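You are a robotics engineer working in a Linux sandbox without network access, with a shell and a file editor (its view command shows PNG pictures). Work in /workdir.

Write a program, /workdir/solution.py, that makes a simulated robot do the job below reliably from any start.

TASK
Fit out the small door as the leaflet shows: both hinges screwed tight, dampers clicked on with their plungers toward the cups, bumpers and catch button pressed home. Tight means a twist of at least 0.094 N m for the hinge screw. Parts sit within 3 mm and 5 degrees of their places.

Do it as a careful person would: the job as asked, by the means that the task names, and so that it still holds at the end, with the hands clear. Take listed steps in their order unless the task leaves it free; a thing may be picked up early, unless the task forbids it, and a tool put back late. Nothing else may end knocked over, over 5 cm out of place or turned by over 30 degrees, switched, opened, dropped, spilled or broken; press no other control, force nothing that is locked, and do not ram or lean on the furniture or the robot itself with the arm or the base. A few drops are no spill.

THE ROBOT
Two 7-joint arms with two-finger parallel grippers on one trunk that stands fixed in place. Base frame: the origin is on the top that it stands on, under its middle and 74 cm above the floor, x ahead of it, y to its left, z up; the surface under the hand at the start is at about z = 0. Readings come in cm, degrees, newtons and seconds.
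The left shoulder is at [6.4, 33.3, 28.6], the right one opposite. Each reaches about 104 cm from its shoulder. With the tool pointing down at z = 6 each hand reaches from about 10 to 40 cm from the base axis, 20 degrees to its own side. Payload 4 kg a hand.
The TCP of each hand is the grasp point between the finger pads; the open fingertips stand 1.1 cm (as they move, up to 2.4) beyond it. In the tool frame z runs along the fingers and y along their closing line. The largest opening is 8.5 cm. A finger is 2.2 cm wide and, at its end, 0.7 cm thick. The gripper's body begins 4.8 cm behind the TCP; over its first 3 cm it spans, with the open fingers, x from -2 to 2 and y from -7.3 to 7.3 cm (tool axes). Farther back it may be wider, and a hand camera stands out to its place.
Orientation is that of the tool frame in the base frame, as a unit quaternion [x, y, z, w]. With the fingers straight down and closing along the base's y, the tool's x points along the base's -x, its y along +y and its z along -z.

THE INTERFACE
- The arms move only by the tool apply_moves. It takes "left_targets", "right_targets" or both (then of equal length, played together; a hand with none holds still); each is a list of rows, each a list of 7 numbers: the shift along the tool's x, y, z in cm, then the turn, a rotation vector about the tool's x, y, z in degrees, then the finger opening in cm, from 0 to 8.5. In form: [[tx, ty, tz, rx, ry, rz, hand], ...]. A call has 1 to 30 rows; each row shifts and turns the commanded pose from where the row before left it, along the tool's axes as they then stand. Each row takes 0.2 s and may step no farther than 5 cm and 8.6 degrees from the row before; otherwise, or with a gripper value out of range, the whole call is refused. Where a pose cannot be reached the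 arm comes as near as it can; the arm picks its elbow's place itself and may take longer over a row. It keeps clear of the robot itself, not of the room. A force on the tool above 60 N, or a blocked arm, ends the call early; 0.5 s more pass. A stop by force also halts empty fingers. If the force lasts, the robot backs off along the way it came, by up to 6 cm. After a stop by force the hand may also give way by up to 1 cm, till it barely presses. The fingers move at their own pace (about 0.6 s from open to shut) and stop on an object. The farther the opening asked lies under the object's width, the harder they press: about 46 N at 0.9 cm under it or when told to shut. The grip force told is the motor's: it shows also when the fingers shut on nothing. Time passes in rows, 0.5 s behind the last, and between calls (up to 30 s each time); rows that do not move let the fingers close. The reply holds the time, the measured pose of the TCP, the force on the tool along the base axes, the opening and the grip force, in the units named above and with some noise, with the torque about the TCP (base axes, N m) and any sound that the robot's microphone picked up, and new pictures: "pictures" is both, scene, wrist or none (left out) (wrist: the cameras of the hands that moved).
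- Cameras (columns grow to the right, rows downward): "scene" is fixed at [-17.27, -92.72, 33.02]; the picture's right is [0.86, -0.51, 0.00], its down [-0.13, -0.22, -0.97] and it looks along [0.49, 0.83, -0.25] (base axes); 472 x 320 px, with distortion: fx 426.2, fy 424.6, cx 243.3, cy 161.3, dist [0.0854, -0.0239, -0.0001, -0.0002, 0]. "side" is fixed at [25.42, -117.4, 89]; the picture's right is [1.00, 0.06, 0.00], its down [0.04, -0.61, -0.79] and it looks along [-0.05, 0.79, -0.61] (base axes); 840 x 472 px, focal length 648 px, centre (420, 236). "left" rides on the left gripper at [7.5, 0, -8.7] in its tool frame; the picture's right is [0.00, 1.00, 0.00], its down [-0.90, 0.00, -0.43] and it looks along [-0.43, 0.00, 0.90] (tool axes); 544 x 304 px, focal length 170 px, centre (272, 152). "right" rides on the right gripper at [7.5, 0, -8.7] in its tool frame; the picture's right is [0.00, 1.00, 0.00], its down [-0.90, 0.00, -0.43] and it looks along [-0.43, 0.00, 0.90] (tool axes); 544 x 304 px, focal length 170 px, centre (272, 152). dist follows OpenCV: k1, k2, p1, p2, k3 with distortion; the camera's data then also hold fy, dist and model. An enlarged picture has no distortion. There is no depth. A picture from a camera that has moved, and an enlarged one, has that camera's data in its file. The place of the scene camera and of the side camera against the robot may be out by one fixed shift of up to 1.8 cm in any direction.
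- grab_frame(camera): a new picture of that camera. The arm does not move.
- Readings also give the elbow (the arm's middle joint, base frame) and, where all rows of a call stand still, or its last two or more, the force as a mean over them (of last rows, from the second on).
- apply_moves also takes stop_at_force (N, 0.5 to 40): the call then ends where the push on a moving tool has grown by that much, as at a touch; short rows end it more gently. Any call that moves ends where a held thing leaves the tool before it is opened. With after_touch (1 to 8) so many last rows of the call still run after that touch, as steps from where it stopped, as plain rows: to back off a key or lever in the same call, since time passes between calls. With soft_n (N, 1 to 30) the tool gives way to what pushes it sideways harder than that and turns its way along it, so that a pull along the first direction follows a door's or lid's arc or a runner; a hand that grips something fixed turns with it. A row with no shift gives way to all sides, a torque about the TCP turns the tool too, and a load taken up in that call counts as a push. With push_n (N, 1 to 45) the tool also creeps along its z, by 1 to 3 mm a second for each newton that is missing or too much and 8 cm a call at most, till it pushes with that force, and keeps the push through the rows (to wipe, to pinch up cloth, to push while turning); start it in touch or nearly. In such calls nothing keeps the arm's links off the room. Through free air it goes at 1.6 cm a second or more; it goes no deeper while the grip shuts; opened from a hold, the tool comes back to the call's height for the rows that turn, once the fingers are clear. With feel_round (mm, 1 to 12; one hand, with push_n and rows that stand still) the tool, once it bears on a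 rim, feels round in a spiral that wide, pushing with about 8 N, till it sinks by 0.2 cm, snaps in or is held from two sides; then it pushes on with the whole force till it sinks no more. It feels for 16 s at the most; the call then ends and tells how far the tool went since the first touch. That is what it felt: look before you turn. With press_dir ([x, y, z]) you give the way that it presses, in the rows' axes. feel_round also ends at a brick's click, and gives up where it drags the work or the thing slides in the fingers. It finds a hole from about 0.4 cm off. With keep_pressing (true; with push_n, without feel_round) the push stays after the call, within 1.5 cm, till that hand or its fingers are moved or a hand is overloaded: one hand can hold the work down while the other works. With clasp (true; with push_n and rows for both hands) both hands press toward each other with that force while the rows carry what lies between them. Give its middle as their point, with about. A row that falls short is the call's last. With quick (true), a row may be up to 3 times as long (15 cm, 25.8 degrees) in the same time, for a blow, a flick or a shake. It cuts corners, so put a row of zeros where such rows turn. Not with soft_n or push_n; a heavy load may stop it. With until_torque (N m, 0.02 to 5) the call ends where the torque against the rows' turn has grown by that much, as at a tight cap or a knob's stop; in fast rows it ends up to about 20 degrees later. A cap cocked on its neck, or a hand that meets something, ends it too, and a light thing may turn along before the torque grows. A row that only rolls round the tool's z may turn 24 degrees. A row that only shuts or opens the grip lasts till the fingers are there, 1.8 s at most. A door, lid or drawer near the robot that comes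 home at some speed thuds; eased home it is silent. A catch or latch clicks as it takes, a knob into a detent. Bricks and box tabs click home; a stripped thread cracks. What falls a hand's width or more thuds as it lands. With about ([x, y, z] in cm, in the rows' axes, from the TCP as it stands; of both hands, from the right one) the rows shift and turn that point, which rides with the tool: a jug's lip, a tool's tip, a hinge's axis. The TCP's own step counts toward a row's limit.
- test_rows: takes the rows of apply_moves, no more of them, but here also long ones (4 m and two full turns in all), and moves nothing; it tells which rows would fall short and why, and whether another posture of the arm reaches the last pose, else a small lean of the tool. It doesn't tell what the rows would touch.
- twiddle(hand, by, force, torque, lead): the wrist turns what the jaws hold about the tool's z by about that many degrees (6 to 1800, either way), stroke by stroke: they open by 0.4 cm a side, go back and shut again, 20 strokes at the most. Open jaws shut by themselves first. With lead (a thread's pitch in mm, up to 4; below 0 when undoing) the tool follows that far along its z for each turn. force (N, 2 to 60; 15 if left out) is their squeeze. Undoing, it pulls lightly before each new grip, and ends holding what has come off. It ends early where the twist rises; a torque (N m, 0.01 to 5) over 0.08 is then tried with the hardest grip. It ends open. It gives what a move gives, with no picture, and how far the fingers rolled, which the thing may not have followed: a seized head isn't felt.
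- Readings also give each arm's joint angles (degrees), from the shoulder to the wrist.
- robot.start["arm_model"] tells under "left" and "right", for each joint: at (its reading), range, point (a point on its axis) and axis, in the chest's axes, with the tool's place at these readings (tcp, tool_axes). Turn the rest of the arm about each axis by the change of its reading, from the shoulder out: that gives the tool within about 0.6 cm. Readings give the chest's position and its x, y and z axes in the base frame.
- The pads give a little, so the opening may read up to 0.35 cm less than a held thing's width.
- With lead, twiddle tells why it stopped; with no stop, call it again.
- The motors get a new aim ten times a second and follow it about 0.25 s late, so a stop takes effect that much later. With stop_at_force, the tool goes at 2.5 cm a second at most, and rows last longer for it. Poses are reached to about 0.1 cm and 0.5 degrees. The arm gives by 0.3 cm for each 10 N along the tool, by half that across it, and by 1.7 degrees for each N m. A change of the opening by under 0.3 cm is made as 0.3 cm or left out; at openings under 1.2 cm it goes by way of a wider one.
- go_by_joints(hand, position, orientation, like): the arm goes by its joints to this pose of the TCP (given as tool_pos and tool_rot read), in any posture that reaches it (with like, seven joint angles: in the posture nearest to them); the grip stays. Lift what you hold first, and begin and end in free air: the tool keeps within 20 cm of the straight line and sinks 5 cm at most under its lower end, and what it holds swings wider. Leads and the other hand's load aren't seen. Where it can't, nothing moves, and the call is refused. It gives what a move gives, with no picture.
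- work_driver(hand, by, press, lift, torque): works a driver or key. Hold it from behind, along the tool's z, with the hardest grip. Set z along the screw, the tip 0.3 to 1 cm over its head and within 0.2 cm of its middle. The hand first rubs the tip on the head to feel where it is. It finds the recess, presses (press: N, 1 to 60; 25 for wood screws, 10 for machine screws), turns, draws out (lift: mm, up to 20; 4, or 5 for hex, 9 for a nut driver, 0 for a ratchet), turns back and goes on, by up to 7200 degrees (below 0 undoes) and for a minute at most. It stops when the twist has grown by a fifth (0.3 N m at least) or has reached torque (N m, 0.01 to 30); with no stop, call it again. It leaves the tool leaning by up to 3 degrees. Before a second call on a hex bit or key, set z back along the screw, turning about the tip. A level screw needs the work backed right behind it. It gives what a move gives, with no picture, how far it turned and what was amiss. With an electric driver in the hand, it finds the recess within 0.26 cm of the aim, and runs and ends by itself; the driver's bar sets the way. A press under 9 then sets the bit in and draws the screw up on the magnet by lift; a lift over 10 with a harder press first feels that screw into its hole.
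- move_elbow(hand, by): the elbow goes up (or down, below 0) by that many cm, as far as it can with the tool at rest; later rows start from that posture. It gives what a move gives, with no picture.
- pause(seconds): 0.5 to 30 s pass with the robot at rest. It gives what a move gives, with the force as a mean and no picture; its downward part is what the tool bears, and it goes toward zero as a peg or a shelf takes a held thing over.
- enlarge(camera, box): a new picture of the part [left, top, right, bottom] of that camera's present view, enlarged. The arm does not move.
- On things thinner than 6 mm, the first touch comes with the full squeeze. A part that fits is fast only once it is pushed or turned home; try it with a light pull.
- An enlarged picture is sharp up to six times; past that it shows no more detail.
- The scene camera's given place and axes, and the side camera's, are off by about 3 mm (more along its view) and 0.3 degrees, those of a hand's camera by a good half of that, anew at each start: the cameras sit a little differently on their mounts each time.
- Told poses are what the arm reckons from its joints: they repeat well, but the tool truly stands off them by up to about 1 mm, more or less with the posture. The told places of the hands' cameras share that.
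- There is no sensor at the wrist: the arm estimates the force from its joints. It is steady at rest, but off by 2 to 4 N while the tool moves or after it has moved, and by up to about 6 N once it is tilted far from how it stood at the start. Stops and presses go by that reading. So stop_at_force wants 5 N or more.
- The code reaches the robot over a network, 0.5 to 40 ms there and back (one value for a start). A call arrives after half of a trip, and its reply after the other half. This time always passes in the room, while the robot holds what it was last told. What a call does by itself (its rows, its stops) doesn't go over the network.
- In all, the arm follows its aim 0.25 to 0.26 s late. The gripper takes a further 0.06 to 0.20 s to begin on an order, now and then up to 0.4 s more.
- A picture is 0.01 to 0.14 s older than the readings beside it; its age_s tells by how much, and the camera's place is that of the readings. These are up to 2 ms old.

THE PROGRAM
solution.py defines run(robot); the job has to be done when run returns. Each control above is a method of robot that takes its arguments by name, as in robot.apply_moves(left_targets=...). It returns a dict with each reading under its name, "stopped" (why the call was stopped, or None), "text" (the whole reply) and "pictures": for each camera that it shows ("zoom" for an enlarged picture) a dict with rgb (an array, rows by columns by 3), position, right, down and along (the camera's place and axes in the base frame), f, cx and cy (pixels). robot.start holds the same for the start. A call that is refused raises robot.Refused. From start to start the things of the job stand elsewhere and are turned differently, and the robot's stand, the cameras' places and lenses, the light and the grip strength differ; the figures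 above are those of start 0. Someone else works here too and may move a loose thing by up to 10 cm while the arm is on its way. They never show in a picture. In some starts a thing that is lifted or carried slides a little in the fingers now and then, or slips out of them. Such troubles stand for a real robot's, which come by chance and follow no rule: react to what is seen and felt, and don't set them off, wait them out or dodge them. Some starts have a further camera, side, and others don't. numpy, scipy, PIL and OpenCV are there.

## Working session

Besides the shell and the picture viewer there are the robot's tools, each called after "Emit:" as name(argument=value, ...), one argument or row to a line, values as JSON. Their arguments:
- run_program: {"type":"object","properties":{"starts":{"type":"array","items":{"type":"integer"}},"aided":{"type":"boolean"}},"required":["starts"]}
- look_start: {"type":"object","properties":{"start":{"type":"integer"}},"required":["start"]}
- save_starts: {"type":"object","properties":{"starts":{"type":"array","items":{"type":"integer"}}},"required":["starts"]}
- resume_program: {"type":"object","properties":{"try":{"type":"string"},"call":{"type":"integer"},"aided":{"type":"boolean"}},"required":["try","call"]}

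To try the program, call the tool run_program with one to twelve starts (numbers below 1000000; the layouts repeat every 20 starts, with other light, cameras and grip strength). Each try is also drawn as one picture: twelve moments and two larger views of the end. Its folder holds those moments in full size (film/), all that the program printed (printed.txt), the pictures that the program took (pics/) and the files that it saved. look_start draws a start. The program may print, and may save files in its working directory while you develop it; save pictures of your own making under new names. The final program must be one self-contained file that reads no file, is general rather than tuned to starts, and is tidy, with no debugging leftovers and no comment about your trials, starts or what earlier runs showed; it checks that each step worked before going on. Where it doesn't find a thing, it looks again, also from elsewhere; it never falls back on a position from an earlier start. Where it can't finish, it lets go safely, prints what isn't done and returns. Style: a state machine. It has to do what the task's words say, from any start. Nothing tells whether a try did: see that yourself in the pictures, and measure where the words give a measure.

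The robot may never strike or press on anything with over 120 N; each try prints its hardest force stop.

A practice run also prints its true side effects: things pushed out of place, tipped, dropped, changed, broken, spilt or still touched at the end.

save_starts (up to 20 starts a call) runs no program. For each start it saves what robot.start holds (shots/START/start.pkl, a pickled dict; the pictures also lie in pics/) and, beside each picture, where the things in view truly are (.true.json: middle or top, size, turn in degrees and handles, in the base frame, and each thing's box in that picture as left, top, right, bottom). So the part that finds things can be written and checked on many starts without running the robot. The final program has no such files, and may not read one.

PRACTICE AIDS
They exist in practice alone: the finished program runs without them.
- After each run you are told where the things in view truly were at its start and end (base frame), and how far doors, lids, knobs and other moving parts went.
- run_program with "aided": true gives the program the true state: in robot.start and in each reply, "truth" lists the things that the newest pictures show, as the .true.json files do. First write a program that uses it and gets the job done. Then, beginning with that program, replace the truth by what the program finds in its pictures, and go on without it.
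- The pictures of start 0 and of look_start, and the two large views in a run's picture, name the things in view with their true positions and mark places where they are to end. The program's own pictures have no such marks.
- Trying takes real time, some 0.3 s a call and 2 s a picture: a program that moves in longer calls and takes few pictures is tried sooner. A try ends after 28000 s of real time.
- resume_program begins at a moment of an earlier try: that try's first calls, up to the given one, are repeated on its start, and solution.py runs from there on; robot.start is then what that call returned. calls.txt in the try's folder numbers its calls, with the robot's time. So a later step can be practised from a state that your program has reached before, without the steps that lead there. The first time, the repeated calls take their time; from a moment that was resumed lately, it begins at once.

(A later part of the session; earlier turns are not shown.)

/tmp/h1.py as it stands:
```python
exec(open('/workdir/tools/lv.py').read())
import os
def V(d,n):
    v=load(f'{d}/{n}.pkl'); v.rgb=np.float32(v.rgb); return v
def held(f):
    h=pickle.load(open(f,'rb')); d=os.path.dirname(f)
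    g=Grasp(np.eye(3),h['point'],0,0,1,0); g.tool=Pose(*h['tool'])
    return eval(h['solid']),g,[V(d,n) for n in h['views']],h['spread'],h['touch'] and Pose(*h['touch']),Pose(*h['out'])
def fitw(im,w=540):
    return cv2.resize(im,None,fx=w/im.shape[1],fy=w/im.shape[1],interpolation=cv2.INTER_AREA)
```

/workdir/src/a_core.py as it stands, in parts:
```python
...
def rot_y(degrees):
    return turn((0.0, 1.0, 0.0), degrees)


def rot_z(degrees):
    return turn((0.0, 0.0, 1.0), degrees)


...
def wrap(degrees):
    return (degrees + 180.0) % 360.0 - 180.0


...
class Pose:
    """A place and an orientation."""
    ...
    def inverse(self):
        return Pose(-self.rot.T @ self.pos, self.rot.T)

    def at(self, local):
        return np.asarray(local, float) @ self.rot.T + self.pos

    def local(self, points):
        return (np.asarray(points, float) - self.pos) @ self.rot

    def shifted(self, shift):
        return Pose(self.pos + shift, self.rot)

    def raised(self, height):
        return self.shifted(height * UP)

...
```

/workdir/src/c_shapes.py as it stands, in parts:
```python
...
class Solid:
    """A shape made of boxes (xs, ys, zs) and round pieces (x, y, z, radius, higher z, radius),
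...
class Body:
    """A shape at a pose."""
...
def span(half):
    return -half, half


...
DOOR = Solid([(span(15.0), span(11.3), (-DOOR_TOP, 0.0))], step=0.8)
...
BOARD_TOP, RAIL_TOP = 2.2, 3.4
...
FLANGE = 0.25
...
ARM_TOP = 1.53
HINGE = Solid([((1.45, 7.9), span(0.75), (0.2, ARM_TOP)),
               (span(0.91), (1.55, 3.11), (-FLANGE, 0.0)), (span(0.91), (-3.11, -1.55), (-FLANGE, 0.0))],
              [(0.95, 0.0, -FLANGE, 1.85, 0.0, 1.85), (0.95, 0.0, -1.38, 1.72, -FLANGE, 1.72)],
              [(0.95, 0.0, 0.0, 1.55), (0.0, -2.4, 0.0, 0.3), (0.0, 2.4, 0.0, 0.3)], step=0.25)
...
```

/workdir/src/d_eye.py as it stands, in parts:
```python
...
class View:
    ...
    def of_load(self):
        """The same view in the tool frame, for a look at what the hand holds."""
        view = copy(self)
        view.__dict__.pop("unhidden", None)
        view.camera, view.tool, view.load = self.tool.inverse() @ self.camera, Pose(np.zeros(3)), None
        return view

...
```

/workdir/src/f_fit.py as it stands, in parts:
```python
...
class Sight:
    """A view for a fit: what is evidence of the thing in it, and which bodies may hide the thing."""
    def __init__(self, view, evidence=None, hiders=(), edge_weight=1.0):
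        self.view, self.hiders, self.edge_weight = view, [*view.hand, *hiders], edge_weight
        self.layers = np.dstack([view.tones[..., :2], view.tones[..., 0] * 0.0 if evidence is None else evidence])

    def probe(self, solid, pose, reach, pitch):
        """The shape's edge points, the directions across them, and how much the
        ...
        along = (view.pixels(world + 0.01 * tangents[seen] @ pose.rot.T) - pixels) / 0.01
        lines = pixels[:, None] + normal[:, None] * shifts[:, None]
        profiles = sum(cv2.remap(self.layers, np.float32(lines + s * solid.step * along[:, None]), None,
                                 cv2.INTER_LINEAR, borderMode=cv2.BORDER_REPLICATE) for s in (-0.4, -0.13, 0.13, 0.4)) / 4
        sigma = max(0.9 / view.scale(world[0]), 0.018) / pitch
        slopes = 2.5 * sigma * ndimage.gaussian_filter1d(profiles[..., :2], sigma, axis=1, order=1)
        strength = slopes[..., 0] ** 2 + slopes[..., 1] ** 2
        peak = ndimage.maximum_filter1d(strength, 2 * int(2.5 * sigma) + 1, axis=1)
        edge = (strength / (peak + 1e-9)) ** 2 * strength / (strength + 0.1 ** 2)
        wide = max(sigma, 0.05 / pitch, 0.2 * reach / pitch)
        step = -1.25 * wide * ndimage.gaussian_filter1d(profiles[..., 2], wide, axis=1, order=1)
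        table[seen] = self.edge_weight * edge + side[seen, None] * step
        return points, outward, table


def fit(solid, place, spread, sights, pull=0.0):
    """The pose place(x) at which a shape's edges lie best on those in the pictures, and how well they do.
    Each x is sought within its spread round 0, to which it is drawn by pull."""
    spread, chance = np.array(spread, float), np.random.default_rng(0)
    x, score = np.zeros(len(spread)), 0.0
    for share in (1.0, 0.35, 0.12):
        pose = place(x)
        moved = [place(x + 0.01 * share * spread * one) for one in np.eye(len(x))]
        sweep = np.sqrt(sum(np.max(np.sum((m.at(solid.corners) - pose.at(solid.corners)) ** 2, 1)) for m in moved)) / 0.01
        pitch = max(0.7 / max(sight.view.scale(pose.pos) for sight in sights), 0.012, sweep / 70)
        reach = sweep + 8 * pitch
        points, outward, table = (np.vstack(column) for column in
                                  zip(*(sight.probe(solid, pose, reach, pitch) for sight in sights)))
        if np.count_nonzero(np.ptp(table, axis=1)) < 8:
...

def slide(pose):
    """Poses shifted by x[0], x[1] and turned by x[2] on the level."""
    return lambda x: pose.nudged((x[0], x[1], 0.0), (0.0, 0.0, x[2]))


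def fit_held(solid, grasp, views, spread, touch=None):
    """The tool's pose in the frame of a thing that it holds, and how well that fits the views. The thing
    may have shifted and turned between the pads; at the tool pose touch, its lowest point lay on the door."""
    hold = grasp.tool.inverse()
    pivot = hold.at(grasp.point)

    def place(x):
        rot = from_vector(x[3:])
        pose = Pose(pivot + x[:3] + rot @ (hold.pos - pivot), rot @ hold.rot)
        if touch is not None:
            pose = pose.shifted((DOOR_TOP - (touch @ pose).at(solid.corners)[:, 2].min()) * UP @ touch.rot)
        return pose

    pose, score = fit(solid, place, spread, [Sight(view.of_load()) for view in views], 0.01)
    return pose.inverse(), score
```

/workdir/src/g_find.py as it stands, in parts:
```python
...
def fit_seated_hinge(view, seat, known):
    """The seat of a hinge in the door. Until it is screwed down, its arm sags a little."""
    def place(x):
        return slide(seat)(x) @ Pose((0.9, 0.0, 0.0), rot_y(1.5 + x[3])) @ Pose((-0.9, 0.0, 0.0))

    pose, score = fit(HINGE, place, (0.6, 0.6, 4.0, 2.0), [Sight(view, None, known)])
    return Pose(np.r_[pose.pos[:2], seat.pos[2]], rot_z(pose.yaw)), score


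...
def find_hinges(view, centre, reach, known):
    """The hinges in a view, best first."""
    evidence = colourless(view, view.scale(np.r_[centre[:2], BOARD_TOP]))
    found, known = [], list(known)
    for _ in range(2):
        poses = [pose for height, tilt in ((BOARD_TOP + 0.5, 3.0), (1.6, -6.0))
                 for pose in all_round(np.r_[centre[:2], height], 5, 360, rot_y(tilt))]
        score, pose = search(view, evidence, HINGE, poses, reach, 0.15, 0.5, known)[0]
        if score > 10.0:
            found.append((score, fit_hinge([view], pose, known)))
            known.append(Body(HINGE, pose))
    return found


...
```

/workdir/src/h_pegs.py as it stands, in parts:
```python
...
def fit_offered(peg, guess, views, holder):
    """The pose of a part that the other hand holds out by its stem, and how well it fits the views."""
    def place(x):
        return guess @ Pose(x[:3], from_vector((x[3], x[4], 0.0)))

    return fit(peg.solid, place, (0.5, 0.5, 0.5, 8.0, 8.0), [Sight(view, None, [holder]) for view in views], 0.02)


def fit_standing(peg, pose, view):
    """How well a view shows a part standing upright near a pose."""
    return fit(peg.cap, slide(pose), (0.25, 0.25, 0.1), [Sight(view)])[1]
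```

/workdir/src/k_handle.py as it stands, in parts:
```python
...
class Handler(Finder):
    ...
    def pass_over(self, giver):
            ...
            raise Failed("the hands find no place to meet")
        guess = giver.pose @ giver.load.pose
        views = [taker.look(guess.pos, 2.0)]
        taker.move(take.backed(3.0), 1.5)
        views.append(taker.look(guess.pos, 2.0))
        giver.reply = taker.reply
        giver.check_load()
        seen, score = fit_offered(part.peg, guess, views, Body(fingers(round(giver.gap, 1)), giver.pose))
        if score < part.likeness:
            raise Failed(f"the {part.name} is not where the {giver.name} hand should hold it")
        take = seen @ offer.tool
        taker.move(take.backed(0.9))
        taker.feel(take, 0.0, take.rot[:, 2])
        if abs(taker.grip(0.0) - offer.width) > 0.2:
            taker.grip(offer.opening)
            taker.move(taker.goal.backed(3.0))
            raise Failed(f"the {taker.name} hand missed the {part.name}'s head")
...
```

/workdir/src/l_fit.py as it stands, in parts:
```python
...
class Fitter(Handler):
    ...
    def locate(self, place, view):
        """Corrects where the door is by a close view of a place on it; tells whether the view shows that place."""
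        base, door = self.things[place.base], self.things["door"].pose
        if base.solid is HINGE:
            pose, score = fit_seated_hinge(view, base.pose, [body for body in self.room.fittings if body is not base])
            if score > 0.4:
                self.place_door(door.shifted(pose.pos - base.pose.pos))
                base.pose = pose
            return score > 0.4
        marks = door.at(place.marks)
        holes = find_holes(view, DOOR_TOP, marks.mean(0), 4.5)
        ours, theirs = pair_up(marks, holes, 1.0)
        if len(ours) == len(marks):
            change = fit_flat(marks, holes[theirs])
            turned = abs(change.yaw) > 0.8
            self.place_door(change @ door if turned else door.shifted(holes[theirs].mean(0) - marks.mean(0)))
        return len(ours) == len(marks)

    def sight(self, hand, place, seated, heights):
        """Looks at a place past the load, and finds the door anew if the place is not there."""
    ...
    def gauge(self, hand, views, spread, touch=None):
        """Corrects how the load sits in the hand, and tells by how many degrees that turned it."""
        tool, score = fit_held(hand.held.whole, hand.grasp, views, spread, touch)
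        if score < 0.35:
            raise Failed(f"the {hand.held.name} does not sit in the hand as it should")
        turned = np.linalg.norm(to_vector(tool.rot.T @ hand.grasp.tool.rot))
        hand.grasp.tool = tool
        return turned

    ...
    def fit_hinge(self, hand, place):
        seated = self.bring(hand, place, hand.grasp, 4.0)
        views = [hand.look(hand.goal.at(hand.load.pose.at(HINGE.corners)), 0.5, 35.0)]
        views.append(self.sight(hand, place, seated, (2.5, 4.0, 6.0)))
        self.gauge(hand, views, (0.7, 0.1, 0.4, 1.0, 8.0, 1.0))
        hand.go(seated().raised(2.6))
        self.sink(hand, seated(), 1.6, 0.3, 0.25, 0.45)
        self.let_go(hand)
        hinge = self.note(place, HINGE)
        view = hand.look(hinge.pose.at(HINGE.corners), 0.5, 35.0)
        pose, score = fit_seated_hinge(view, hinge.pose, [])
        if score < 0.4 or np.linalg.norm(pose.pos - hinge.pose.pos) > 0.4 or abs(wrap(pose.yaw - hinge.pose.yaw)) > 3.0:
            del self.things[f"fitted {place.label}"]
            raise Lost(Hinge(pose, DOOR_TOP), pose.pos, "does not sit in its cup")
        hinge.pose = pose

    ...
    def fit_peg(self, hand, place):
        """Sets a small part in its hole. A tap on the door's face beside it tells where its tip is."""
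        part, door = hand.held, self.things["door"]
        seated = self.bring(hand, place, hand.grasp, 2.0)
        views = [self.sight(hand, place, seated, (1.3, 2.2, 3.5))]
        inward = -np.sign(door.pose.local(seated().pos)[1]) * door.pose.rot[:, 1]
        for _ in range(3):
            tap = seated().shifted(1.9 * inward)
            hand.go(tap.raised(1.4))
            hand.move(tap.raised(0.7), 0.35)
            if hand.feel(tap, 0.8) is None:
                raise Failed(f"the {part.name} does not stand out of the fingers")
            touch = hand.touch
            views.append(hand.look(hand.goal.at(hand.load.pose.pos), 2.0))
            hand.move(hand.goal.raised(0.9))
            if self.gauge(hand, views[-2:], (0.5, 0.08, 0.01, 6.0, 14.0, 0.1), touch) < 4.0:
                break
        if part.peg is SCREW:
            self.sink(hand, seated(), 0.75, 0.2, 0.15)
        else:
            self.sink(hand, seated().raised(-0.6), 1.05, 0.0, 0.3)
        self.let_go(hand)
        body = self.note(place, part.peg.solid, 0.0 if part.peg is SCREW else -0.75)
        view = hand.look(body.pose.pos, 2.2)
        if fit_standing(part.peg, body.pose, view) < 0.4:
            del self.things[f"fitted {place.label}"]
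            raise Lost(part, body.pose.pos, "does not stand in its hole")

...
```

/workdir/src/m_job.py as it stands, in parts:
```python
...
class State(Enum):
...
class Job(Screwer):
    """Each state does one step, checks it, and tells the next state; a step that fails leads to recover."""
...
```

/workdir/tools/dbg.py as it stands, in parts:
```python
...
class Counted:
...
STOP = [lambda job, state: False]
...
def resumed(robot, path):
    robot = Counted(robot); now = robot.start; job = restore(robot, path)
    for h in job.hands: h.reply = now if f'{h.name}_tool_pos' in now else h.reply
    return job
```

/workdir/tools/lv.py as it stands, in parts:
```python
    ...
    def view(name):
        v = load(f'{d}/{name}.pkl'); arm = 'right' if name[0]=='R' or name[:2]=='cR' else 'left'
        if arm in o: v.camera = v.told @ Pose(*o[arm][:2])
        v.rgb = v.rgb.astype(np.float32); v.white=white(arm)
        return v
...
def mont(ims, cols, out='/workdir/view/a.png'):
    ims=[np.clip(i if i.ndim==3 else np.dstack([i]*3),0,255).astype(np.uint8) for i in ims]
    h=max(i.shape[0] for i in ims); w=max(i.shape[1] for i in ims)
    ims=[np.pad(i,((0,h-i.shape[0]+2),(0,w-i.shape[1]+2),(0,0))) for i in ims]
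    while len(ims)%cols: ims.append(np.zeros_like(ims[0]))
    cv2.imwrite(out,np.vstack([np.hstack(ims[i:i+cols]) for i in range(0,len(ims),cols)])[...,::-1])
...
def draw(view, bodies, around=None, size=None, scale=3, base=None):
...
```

View /workdir/view/a.png

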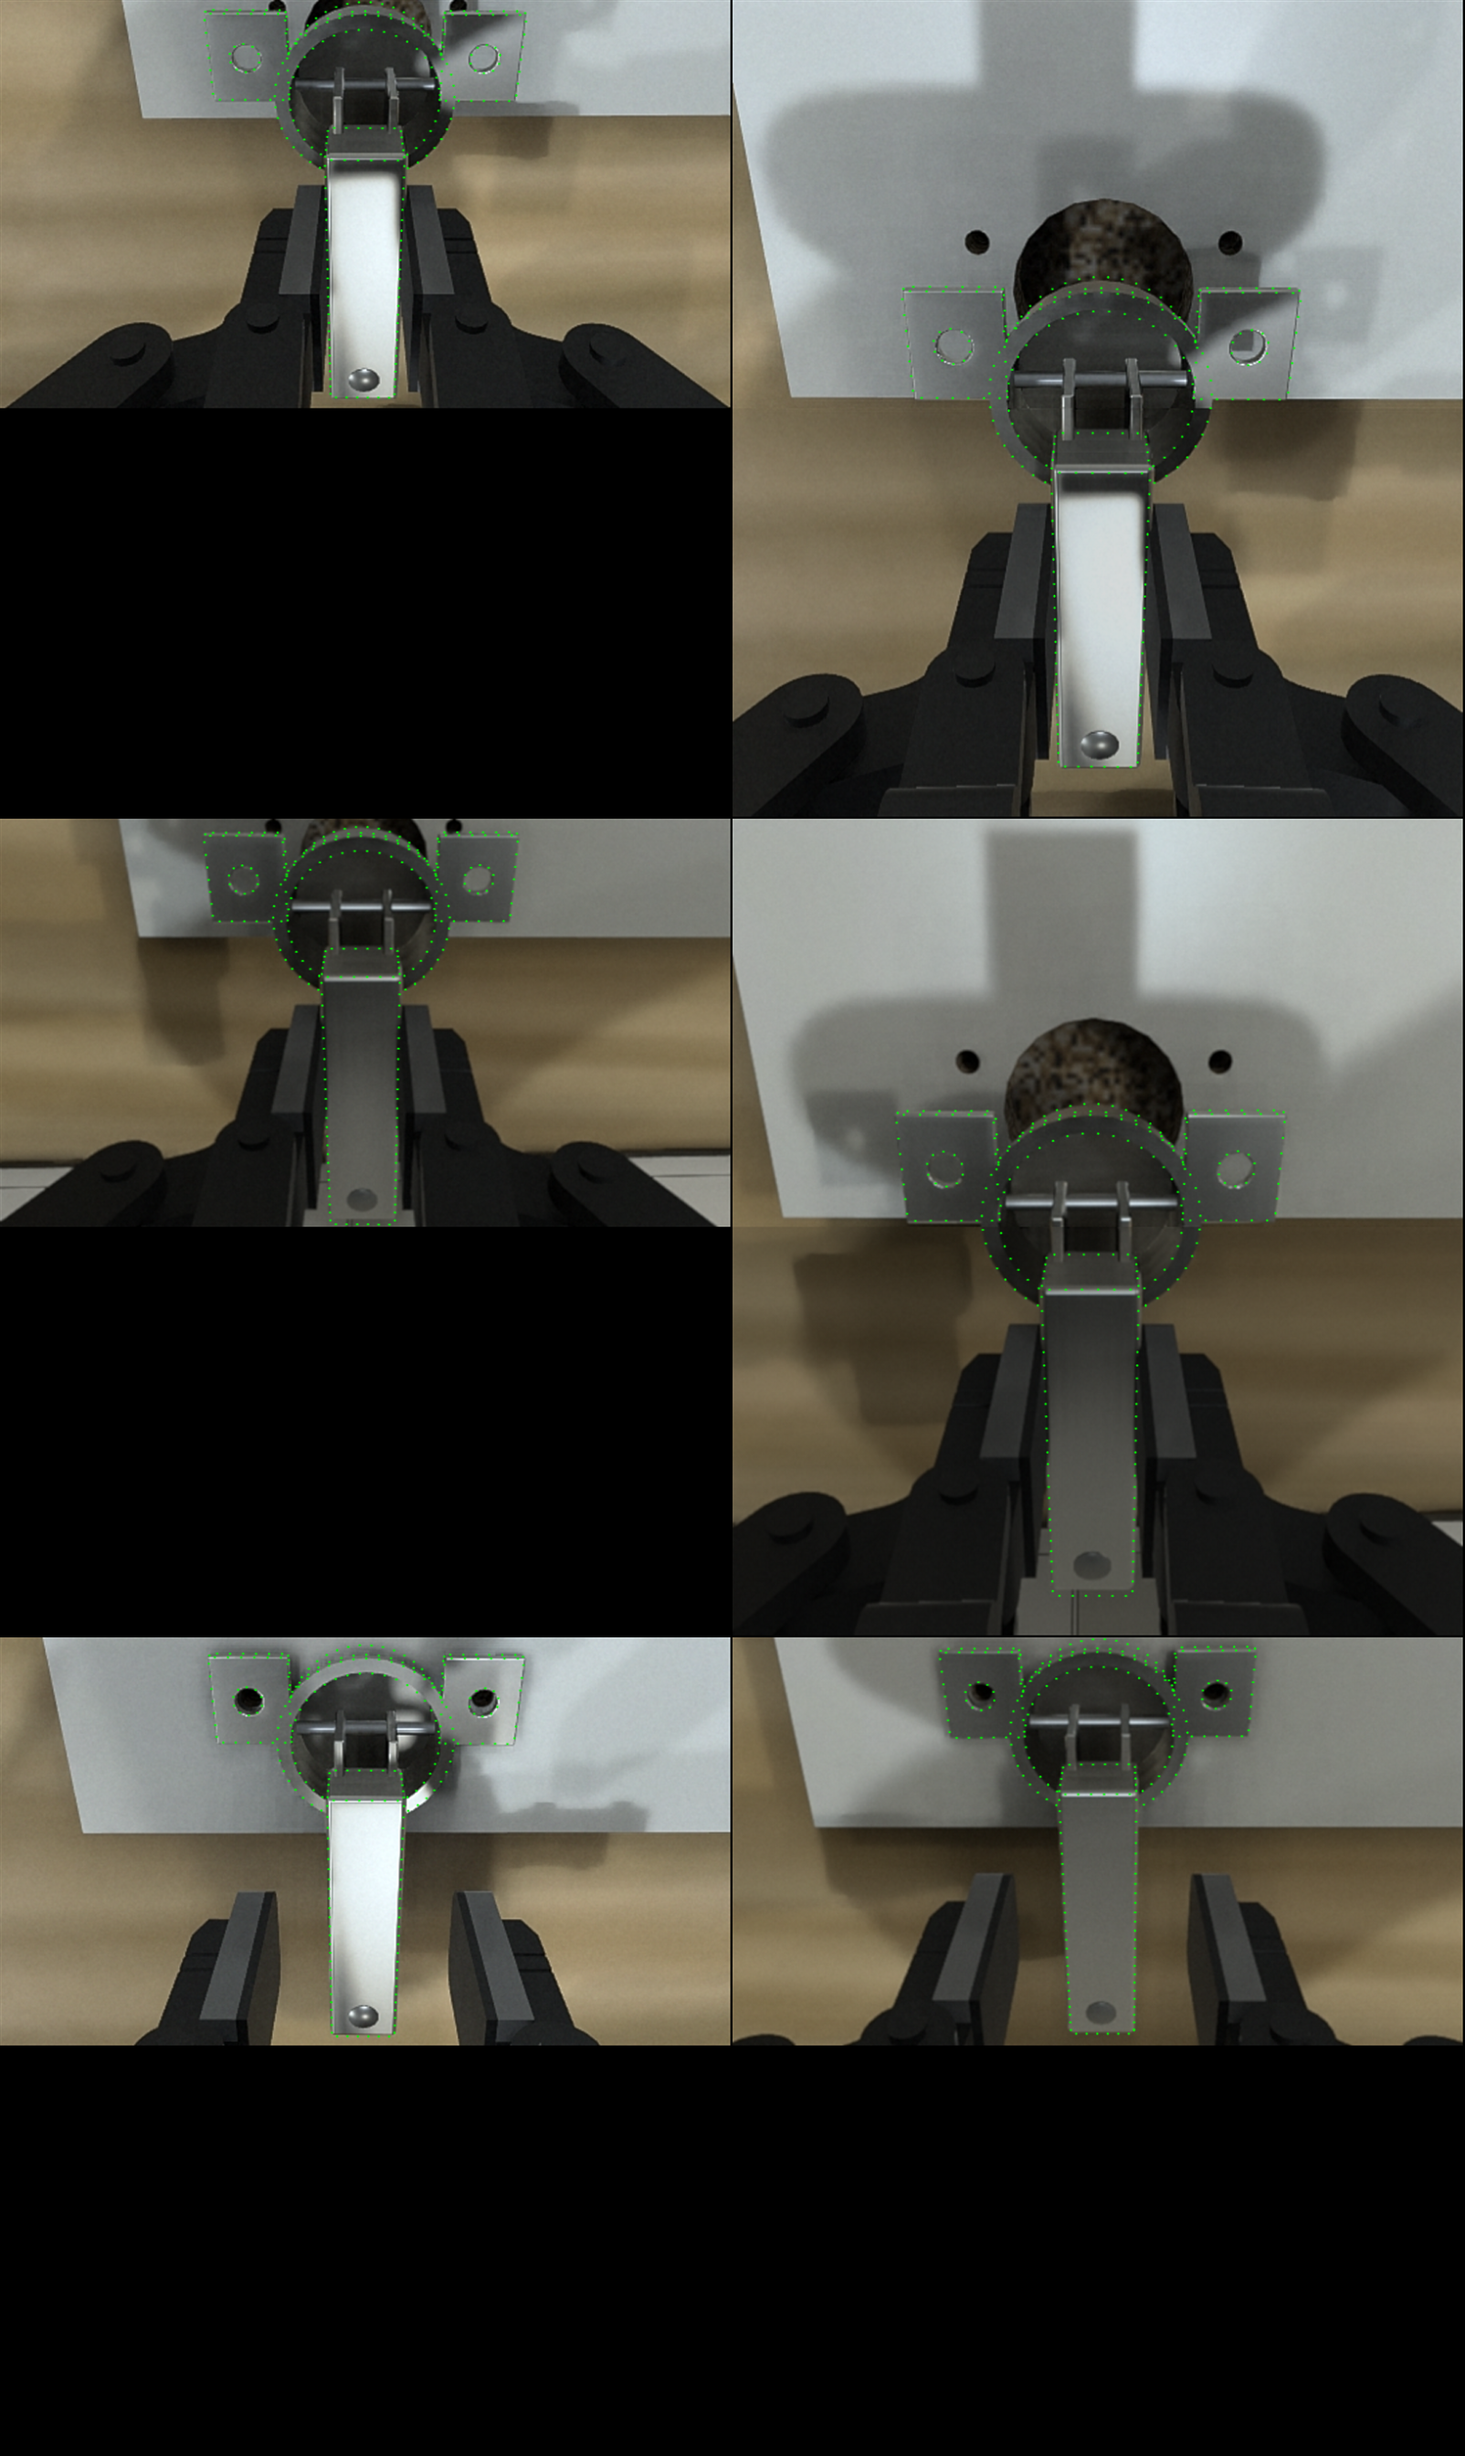

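```bash
cd /workdir; python3 - <<'E'
exec(open('/tmp/h1.py').read())
d='runs/025_start17'
P1=Pose([38.44,16.46,2.44],rot_z(169.5)@rot_y(3))
P2=Pose([23.48,-.5,2.2],rot_z(176.5)@rot_y(3))
S=Solid([((0.25,1.5),(0.42,0.6),(-0.1,0.75)),((0.25,1.5),(-0.6,-0.42),(-0.1,0.75)),((0.4,0.62),span(1.5),(-0.35,-0.15))],step=.12)
ims=[]
for n,p in (('v0084',P1),('v0093',P1),('v0142',P2),('v0133',P2),('v0151',P2),('v0191',Pose([23.61,-.62,2.2],rot_z(177.1)@rot_y(3)))):
    v=V(d,n); print(n, p.local(v.camera.pos))
    ims.append(draw(v,[Body(S,p)],p.at([0.9,0,0.3]),2.1,400))
mont(ims,3)
E
```

```text
v0084 [ -3.18 -14.95  18.46]
v0093 [-4.36 -0.31 17.85]
v0142 [-13.6   -1.17  17.73]
v0133 [-5.05 -0.16 13.56]
v0151 [-4.21  0.05 17.75]
v0191 [-4.84  0.18 13.64]
```

View /workdir/view/a.png

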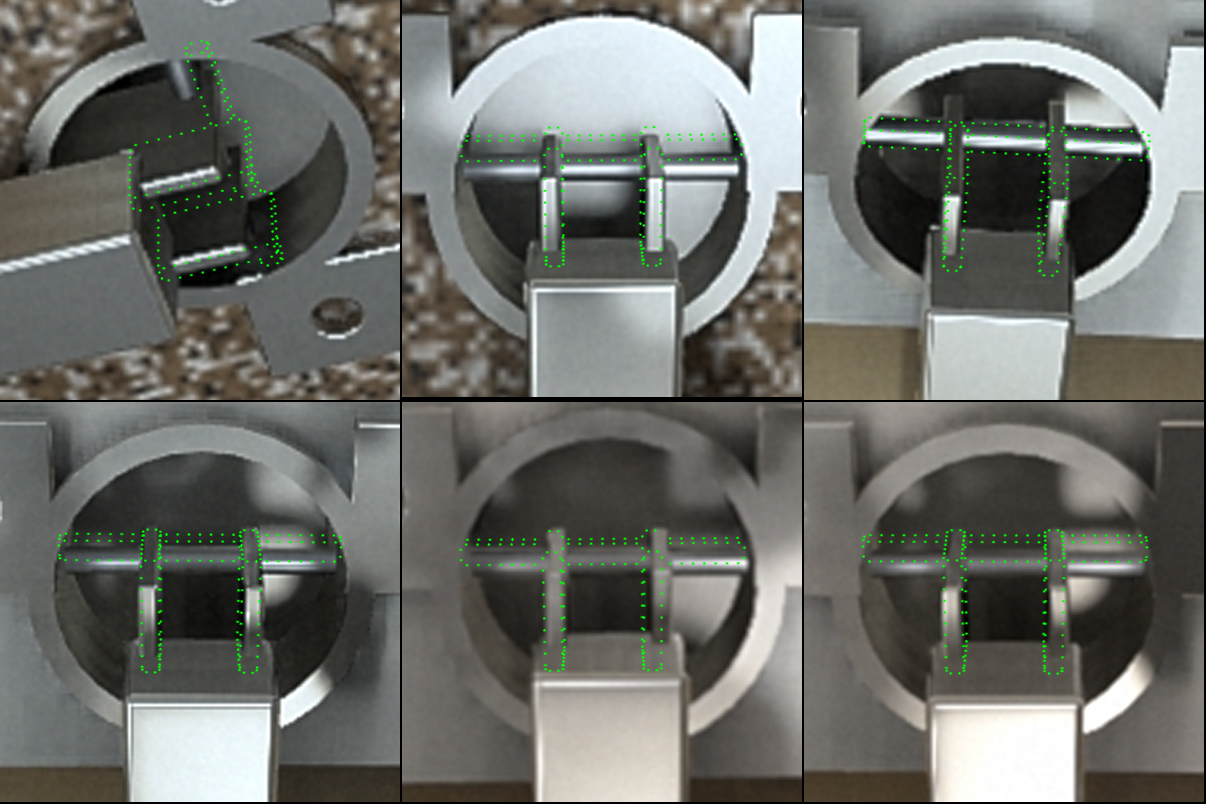

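```bash
cd /workdir; python3 - <<'E'
def sub(f, a, b, n=1):
    f='/workdir/'+f; s=open(f).read(); assert a in s, (f, a[:50]); open(f,'w').write(s.replace(a,b,n))
sub('src/c_shapes.py','''HINGE = Solid([((1.45, 7.9), span(0.75), (0.2, ARM_TOP)),
''','''HINGE = Solid([((1.45, 7.9), span(0.75), (0.2, ARM_TOP)),
               ((0.63, 1.5), (0.43, 0.58), (-0.1, 0.6)), ((0.63, 1.5), (-0.58, -0.43), (-0.1, 0.6)),
''')
sub('src/f_fit.py','''        self.view, self.hiders, self.edge_weight = view, [*view.hand, *hiders], edge_weight
''','''        self.view, self.hiders, self.edge_weight = view, [*view.hand, *hiders], edge_weight
        self.faint = 0.04 if evidence is None else 0.1      # the contrast at which an edge counts half
''')
sub('src/f_fit.py','(strength + 0.1 ** 2)','(strength + self.faint ** 2)')
sub('src/f_fit.py','''def slide(pose):''','''def clarity(solid, pose, sights):
    """How much more the pictures look like edges at a shape's visible edges than beside them."""
    table = np.vstack([sight.probe(solid, pose, 0.35, 0.015)[2] for sight in sights])
    table = ndimage.maximum_filter1d(table[np.ptp(table, axis=1) > 0], 5, axis=1)
    return float(table[:, table.shape[1] // 2].mean() - table.mean()) if len(table) > 15 else 0.0


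def slide(pose):''')
sub('src/f_fit.py','''    pose, score = fit(solid, place, spread, [Sight(view.of_load()) for view in views], 0.01)
    return pose.inverse(), score
''','''    sights = [Sight(view.of_load()) for view in views]
    pose, _ = fit(solid, place, spread, sights, 0.01)
    return pose.inverse(), clarity(solid, pose, sights)
''')
sub('src/g_find.py','''    pose, score = fit(HINGE, place, (0.6, 0.6, 4.0, 2.0), [Sight(view, None, known)])
    return Pose(np.r_[pose.pos[:2], seat.pos[2]], rot_z(pose.yaw)), score
''','''    sights = [Sight(view, None, [*known, Body(DOOR, seat.raised(-FLANGE - 0.03))])]
    pose, _ = fit(HINGE, place, (0.6, 0.6, 4.0, 2.0), sights)
    return Pose(np.r_[pose.pos[:2], seat.pos[2]], rot_z(pose.yaw)), clarity(HINGE, pose, sights)
''')
sub('src/g_find.py','((BOARD_TOP + 0.5, 3.0), (1.6, -6.0))','((BOARD_TOP + 0.3, 3.0), (1.6, -6.0))')
sub('src/h_pegs.py','''    return fit(peg.solid, place, (0.5, 0.5, 0.5, 8.0, 8.0), [Sight(view, None, [holder]) for view in views], 0.02)
''','''    sights = [Sight(view, None, [holder]) for view in views]
    pose, _ = fit(peg.solid, place, (0.5, 0.5, 0.5, 8.0, 8.0), sights, 0.02)
    return pose, clarity(peg.solid, pose, sights)
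''')
sub('src/h_pegs.py','''    return fit(peg.cap, slide(pose), (0.25, 0.25, 0.1), [Sight(view)])[1]
''','''    sights = [Sight(view)]
    return clarity(peg.cap, fit(peg.cap, slide(pose), (0.25, 0.25, 0.1), sights)[0], sights)
''')
E
python3 - <<'E'
exec(open('/tmp/h1.py').read())
for f in sorted(glob.glob('runs/025_*/held*.pkl')):
    s,g,vs,sp,t,out=held(f); g0=g.tool; r=[]
    for sh in ((0,0,0),(0.5,0,0),(-0.4,0,0.3),(1.5,0,0),(-1.5,0,0)):
        g.tool=g0.shifted(np.array(sh)); tool,c=fit_held(s,g,vs,sp,t); e=tool.inverse().pos-g0.inverse().pos; r.append(f'{e} {c:.2f}')
    print(f[9:], *r)
for d,n,p in (('runs/025_start17','v0133',Pose([23.49,-.5,2.15],rot_z(176.6))),('runs/025_start0','v0152',Pose([38.92,-15.71,2.15],rot_z(.6))),('runs/025_start17','v0191',Pose([23.61,-.62,2.15],rot_z(177.1)))):
    r=[]
    for sh in ((0,0,0),(0.4,0.3,0),(-0.4,-0.4,0),(1.5,0,0),(0,1.5,0),(-1.3,1,0)):
        q,c=fit_seated_hinge(V(d,n),p.shifted(np.array(sh)),[]); r.append(f'{(q.pos-p.pos)[:2]} {wrap(q.yaw-p.yaw):.1f} {c:.2f}')
    print(*r)
E
```

```text
start0/held0114.pkl [-0.04 -0.06  0.06] 0.34 [-0.07 -0.06  0.02] 0.38 [-0.07 -0.07  0.02] 0.38 [ 1.71 -0.    0.11] 0.08 [-1.28 -0.06 -0.02] 0.12
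start0/held0123.pkl [-0.07 -0.07  0.02] 0.39 [-0.06 -0.07  0.02] 0.38 [-0.06 -0.07  0.02] 0.38 [ 1.73 -0.03  0.14] 0.10 [-1.25 -0.06 -0.  ] 0.09
start0/held0132.pkl [-0.08 -0.07  0.05] 0.40 [-0.07 -0.07  0.04] 0.39 [-0.07 -0.07  0.04] 0.39 [ 1.74 -0.03  0.02] 0.10 [-1.27 -0.06 -0.03] 0.11
start1/held0116.pkl [ 0.03 -0.02  0.05] 0.38 [ 0.02 -0.03  0.05] 0.39 [ 0.03 -0.02  0.05] 0.38 [ 1.52 -0.    0.14] 0.13 [-1.18 -0.02  0.05] 0.14
start1/held0163.pkl [-0.33 -0.02  0.23] 0.36 [-0.26  0.03  0.16] 0.38 [ 0.33 -0.04  0.6 ] 0.24 [-1.48  0.04 -0.5 ] 0.21 [ 1.02 -0.04  0.54] 0.22
start1/held0173.pkl [-0.38 -0.04  0.29] 0.34 [-0.47  0.05 -0.04] 0.31 [ 0.38 -0.04  0.56] 0.25 [-1.5  -0.08 -0.44] 0.19 [1.07 0.02 0.54] 0.22
start17/held0112.pkl [ 0.11  0.   -0.16] 0.35 [ 0.1   0.01 -0.12] 0.36 [ 0.1   0.   -0.15] 0.36 [1.19 0.01 0.18] 0.16 [-1.25 -0.02  0.19] 0.13
start17/held0170.pkl [-0.01 -0.04 -0.07] 0.39 [-0.02 -0.04 -0.06] 0.39 [-0.05 -0.05 -0.01] 0.39 [ 0.89 -0.02 -0.14] 0.11 [-1.24 -0.04 -0.  ] 0.12
start17/held0242.pkl [ 0.08 -0.01 -0.01] 0.39 [ 0.08 -0.   -0.  ] 0.39 [ 0.09 -0.   -0.  ] 0.36 [ 0.95 -0.01 -0.03] 0.15 [-1.14 -0.01  0.06] 0.14
start17/held0310.pkl [ 0.07  0.02 -0.15] 0.39 [ 0.06  0.02 -0.11] 0.39 [ 0.08 -0.   -0.17] 0.40 [ 1.18 -0.   -0.23] 0.16 [-1.35 -0.02  0.47] 0.11
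[ 0.   -0.01] 0.0 0.34 [ 0.01 -0.  ] -0.2 0.41 [-0.   -0.01] 0.1 0.36 [ 1.98 -0.11] -0.0 0.23 [0.05 1.56] 0.2 0.11 [-1.12  1.4 ] -1.8 0.06
[-0.01 -0.  ] 0.0 0.34 [-0.  0.] 0.0 0.34 [-0.  0.] 0.0 0.34 [0.74 0.01] -0.0 0.21 [-0.04  1.56] -0.2 0.19 [-1.3   1.56] -0.2 0.19
[-0.01 -0.  ] -0.1 0.38 [-0. -0.] -0.1 0.38 [-0.01 -0.  ] -0.1 0.38 [ 1.6  -0.08] -0.1 0.22 [-0.05  1.58] 0.1 0.10 [-0.9   1.12] -0.7 0.05
```

```bash
cd /workdir; python3 - <<'E'
def sub(f, a, b, n=1):
    f='/workdir/'+f; s=open(f).read(); assert a in s, (f, a[:50]); open(f,'w').write(s.replace(a,b,n))
sub('src/f_fit.py','(1.0, 0.35, 0.12)','(1.0, 0.4, 0.2, 0.08)')
sub('src/f_fit.py','def clarity(','CLEAR = 0.26              # the clarity from which on a shape is taken to be there\n\n\ndef clarity(')
sub('src/l_fit.py','score > 0.4','score > CLEAR',2)
sub('src/l_fit.py','score < 0.35','score < CLEAR')
sub('src/l_fit.py','score < 0.4','score < CLEAR')
sub('src/l_fit.py','view) < 0.4','view) < CLEAR')
sub('src/k_handle.py','if score < part.likeness','if score < CLEAR')
E
cat > tools/e14.py <<'E'
def run(robot):
    STOP[0] = lambda job, state: sum(job.failures.values()) >= 3
    Job(Counted(robot)).run()
E
cat > tools/rs <<'E'
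#!/bin/sh
# rs RUN CALL [stop expression] : builds a solution that goes on from a checkpoint
cd /workdir
cat > /tmp/rs.py <<F
def run(robot):
    job = resumed(robot, '/workdir/runs/$1/ck_$(printf %04d $2).pkl'); job.failures.clear()
    STOP[0] = lambda job, state: ${3:-sum(job.failures.values()) >= 3}
    job.run(State.CHOOSE)
F
tools/mk /tmp/rs.py
E
chmod +x tools/rs; tools/mk tools/e14.py
```

```text
(no output)
```

Emit:
run_program(
  starts=[17,13,3],
)

```text
start 17: the program ran to its end; ended at 488 s after 374 calls; force stops 0; side effects: dr screw4 is still touched; picture: runs/026_start17/film.png
truly, at the start (base frame, cm): small door middle [31.3, -9.5, 1.0], turned -93.0 degrees; soft-close hinge middle [36.6, 25.3, 2.4], turned -101.0 degrees; soft-close hinge middle [35.0, 17.0, 2.4], turned -101.0 degrees; clip-on damper middle [26.7, 27.1, 3.7], turned -101.0 degrees; clip-on damper middle [25.2, 18.9, 3.7], turned -101.0 degrees; hinge screw middle [16.7, -34.5, 0.3], turned -96.0 degrees; hinge screw middle [23.3, -37.3, 2.3], turned -91.0 degrees; hinge screw middle [23.2, -41.3, 2.3], turned -91.0 degrees; hinge screw middle [23.7, -51.5, 0.3], turned -149.0 degrees; push-in bumper middle [27.2, -29.9, 0.6], turned 97.0 degrees; push-in bumper middle [28.5, -39.3, 2.3], turned -91.0 degrees; catch button middle [28.5, -44.3, 2.3], turned -91.0 degrees; electric cross screwdriver middle [42.7, -35.7, 15.9], turned -86.0 degrees; cross screwdriver middle [43.4, -44.2, 10.1], turned -86.0 degrees; way bar (green end pushed in: it drives in; red: o middle [42.2, -35.7, 10.8], slid to 0.5 (shut -0.5, open 0.5); electric cross screwdriver shaft middle [42.8, -35.6, 5.5], turned to 0.0 degrees (shut 0.0, open 360.0)
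truly, at the end (base frame, cm): small door middle [31.2, -9.4, 1.0], turned -93.0 degrees; soft-close hinge middle [19.1, -17.2, 2.1], turned -93.0 degrees; soft-close hinge middle [20.0, -0.2, 2.1], turned -93.0 degrees; clip-on damper middle [26.7, 27.1, 3.7], turned -101.0 degrees; clip-on damper middle [25.2, 18.9, 3.7], turned -101.0 degrees; hinge screw middle [16.7, -34.5, 0.3], turned -96.0 degrees; hinge screw middle [23.3, -37.3, 2.3], turned -89.0 degrees; hinge screw middle [23.2, -41.3, 2.3], turned -91.0 degrees; hinge screw middle [30.6, -2.9, 4.3], turned -152.0 degrees; push-in bumper middle [27.2, -29.9, 0.6], turned 97.0 degrees; push-in bumper middle [28.5, -39.3, 2.3], turned -91.0 degrees; catch button middle [28.5, -44.3, 2.3], turned -91.0 degrees; hinge board middle [32.2, 21.8, 1.7], turned -101.0 degrees; door leaflet middle [60.6, -6.8, 13.3], turned -93.0 degrees; electric cross screwdriver shaft middle [42.8, -35.6, 5.5], turned to 0.0 degrees (shut 0.0, open 360.0); way bar (green end pushed in: it drives in; red: o middle [42.2, -35.7, 10.8], slid to 0.5 (shut -0.5, open 0.5)
truly, parts that move: way bar (green end pushed in: it drives in; red: o slides from -5 (shut) to 5 (open) mm: 5 at the start, 5 to 5 on the way, 5 at the end; electric cross screwdriver shaft turns from 0 (shut) to 360 (open) degrees: 0 at the start, 0 to 0 on the way, 0 at the end
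pick: the screw did not come between the fingers
pick: the screw did not come between the fingers
pass over: the hands find no place to meet
Not done: screw 1, screw 2, screw 3, screw 4, damper 1, damper 2, bumper 1, bumper 2, catch button 1

start 13: the program ran to its end; ended at 453 s after 359 calls; force stops 0; side effects: none; picture: runs/026_start13/film.png
truly, at the start (base frame, cm): small door middle [32.6, 5.6, 1.0], turned -93.0 degrees; soft-close hinge middle [31.2, 36.0, 2.4], turned -89.0 degrees; soft-close hinge middle [31.3, 27.6, 2.4], turned -89.0 degrees; clip-on damper middle [21.1, 35.9, 3.7], turned -89.0 degrees; clip-on damper middle [21.3, 27.5, 3.7], turned -89.0 degrees; hinge screw middle [18.5, -20.5, 2.3], turned -90.0 degrees; hinge screw middle [18.6, -36.1, 0.3], turned -110.0 degrees; hinge screw middle [13.1, -27.9, 0.3], turned -48.0 degrees; push-in bumper middle [23.8, -17.5, 2.3], turned -90.0 degrees; push-in bumper middle [23.8, -22.5, 2.3], turned -90.0 degrees; catch button middle [15.8, -13.1, 0.6], turned -45.0 degrees; electric cross screwdriver middle [37.0, -22.0, 15.9], turned -99.0 degrees; way bar (green end pushed in: it drives in; red: o middle [36.6, -21.9, 10.8], slid to 0.5 (shut -0.5, open 0.5); cross screwdriver middle [35.8, -30.4, 10.1], turned -99.0 degrees; electric cross screwdriver shaft middle [37.1, -21.9, 5.5], turned to 0.0 degrees (shut 0.0, open 360.0); door leaflet middle [56.6, 7.6, 13.3], turned -90.0 degrees
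truly, at the end (base frame, cm): small door middle [32.6, 5.6, 1.0], turned -93.0 degrees; soft-close hinge middle [21.4, 14.7, 2.1], turned -93.0 degrees; soft-close hinge middle [20.5, -2.2, 2.1], turned -93.0 degrees; clip-on damper middle [21.1, 35.9, 3.7], turned -89.0 degrees; clip-on damper middle [21.3, 27.5, 3.7], turned -89.0 degrees; hinge screw middle [18.5, -20.5, 2.3], turned -90.0 degrees; hinge screw middle [18.6, -36.1, 0.3], turned -110.0 degrees; hinge screw middle [31.7, -1.0, 2.2], turned -16.0 degrees; push-in bumper middle [23.8, -17.5, 2.3], turned -90.0 degrees; push-in bumper middle [23.8, -22.5, 2.3], turned -90.0 degrees; catch button middle [15.8, -13.1, 0.6], turned -45.0 degrees; way bar (green end pushed in: it drives in; red: o middle [36.6, -21.9, 10.8], slid to 0.5 (shut -0.5, open 0.5); door leaflet middle [56.6, 7.6, 13.3], turned -90.0 degrees; electric cross screwdriver middle [37.0, -22.0, 15.9], turned -99.0 degrees; electric cross screwdriver shaft middle [37.1, -21.9, 5.5], turned to 0.0 degrees (shut 0.0, open 360.0); tool block middle [36.5, -26.1, 3.5], turned -99.0 degrees
truly, parts that move: way bar (green end pushed in: it drives in; red: o slides from -5 (shut) to 5 (open) mm: 5 at the start, 5 to 5 on the way, 5 at the end; electric cross screwdriver shaft turns from 0 (shut) to 360 (open) degrees: 0 at the start, 0 to 0 on the way, 0 at the end
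pick: the screw did not come between the fingers
pick: the screw did not come between the fingers
set down: the screw did not stay where it was put down
Not done: screw 1, screw 2, screw 3, screw 4, damper 1, damper 2, bumper 1, bumper 2, catch button 1

start 3: the program ran to its end; ended at 405 s after 292 calls; force stops 0; side effects: dr screw2 is still touched; picture: runs/026_start3/film.png
truly, at the start (base frame, cm): small door middle [27.3, -0.6, 1.0], turned -92.0 degrees; soft-close hinge middle [36.4, 31.8, 2.4], turned -106.0 degrees; soft-close hinge middle [34.2, 23.7, 2.4], turned -106.0 degrees; clip-on damper middle [26.8, 34.5, 3.7], turned -106.0 degrees; clip-on damper middle [24.5, 26.4, 3.7], turned -106.0 degrees; hinge screw middle [15.6, -22.5, 0.3], turned -125.0 degrees; hinge screw middle [17.7, -26.0, 0.3], turned -85.0 degrees; hinge screw middle [17.3, -34.0, 0.3], turned 83.0 degrees; hinge screw middle [20.5, -37.1, 0.3], turned 65.0 degrees; push-in bumper middle [32.9, -23.5, 0.6], turned -103.0 degrees; push-in bumper middle [28.8, -27.5, 2.3], turned -90.0 degrees; catch button middle [28.8, -32.5, 2.3], turned -90.0 degrees; electric cross screwdriver middle [42.9, -26.6, 15.9], turned -80.0 degrees; way bar (green end pushed in: it drives in; red: o middle [42.4, -26.6, 10.8], slid to 0.5 (shut -0.5, open 0.5); cross screwdriver middle [44.4, -35.0, 10.1], turned -80.0 degrees; electric cross screwdriver shaft middle [42.9, -26.5, 5.5], turned to 0.0 degrees (shut 0.0, open 360.0)
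truly, at the end (base frame, cm): small door middle [27.3, -0.5, 1.0], turned -92.0 degrees; soft-close hinge middle [15.3, -8.5, 2.1], turned -93.0 degrees; soft-close hinge middle [16.0, 8.4, 2.1], turned -92.0 degrees; clip-on damper middle [26.8, 34.5, 3.7], turned -106.0 degrees; clip-on damper middle [24.5, 26.4, 3.7], turned -106.0 degrees; hinge screw middle [15.6, -22.5, 0.3], turned -125.0 degrees; hinge screw middle [17.6, -26.1, 2.4], turned -88.0 degrees; hinge screw middle [17.3, -34.0, 0.3], turned 83.0 degrees; hinge screw middle [20.5, -37.1, 0.3], turned 65.0 degrees; push-in bumper middle [32.9, -23.5, 0.6], turned -103.0 degrees; push-in bumper middle [28.8, -27.5, 2.3], turned -90.0 degrees; catch button middle [28.8, -32.5, 2.3], turned -90.0 degrees; screw board middle [26.0, -27.5, 1.1], turned -90.0 degrees; electric cross screwdriver shaft middle [42.9, -26.5, 5.5], turned to 0.0 degrees (shut 0.0, open 360.0); way bar (green end pushed in: it drives in; red: o middle [42.4, -26.6, 10.8], slid to 0.5 (shut -0.5, open 0.5); tool block middle [43.7, -30.7, 3.5], turned -80.0 degrees
truly, parts that move: way bar (green end pushed in: it drives in; red: o slides from -5 (shut) to 5 (open) mm: 5 at the start, 5 to 5 on the way, 5 at the end; electric cross screwdriver shaft turns from 0 (shut) to 360 (open) degrees: 0 at the start, 0 to 0 on the way, 0 at the end
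pass over: the hands find no place to meet
pass over: the hands find no place to meet
pass over: the hands find no place to meet
Not done: screw 1, screw 2, screw 3, screw 4, damper 1, damper 2, bumper 1, bumper 2, catch button 1
```

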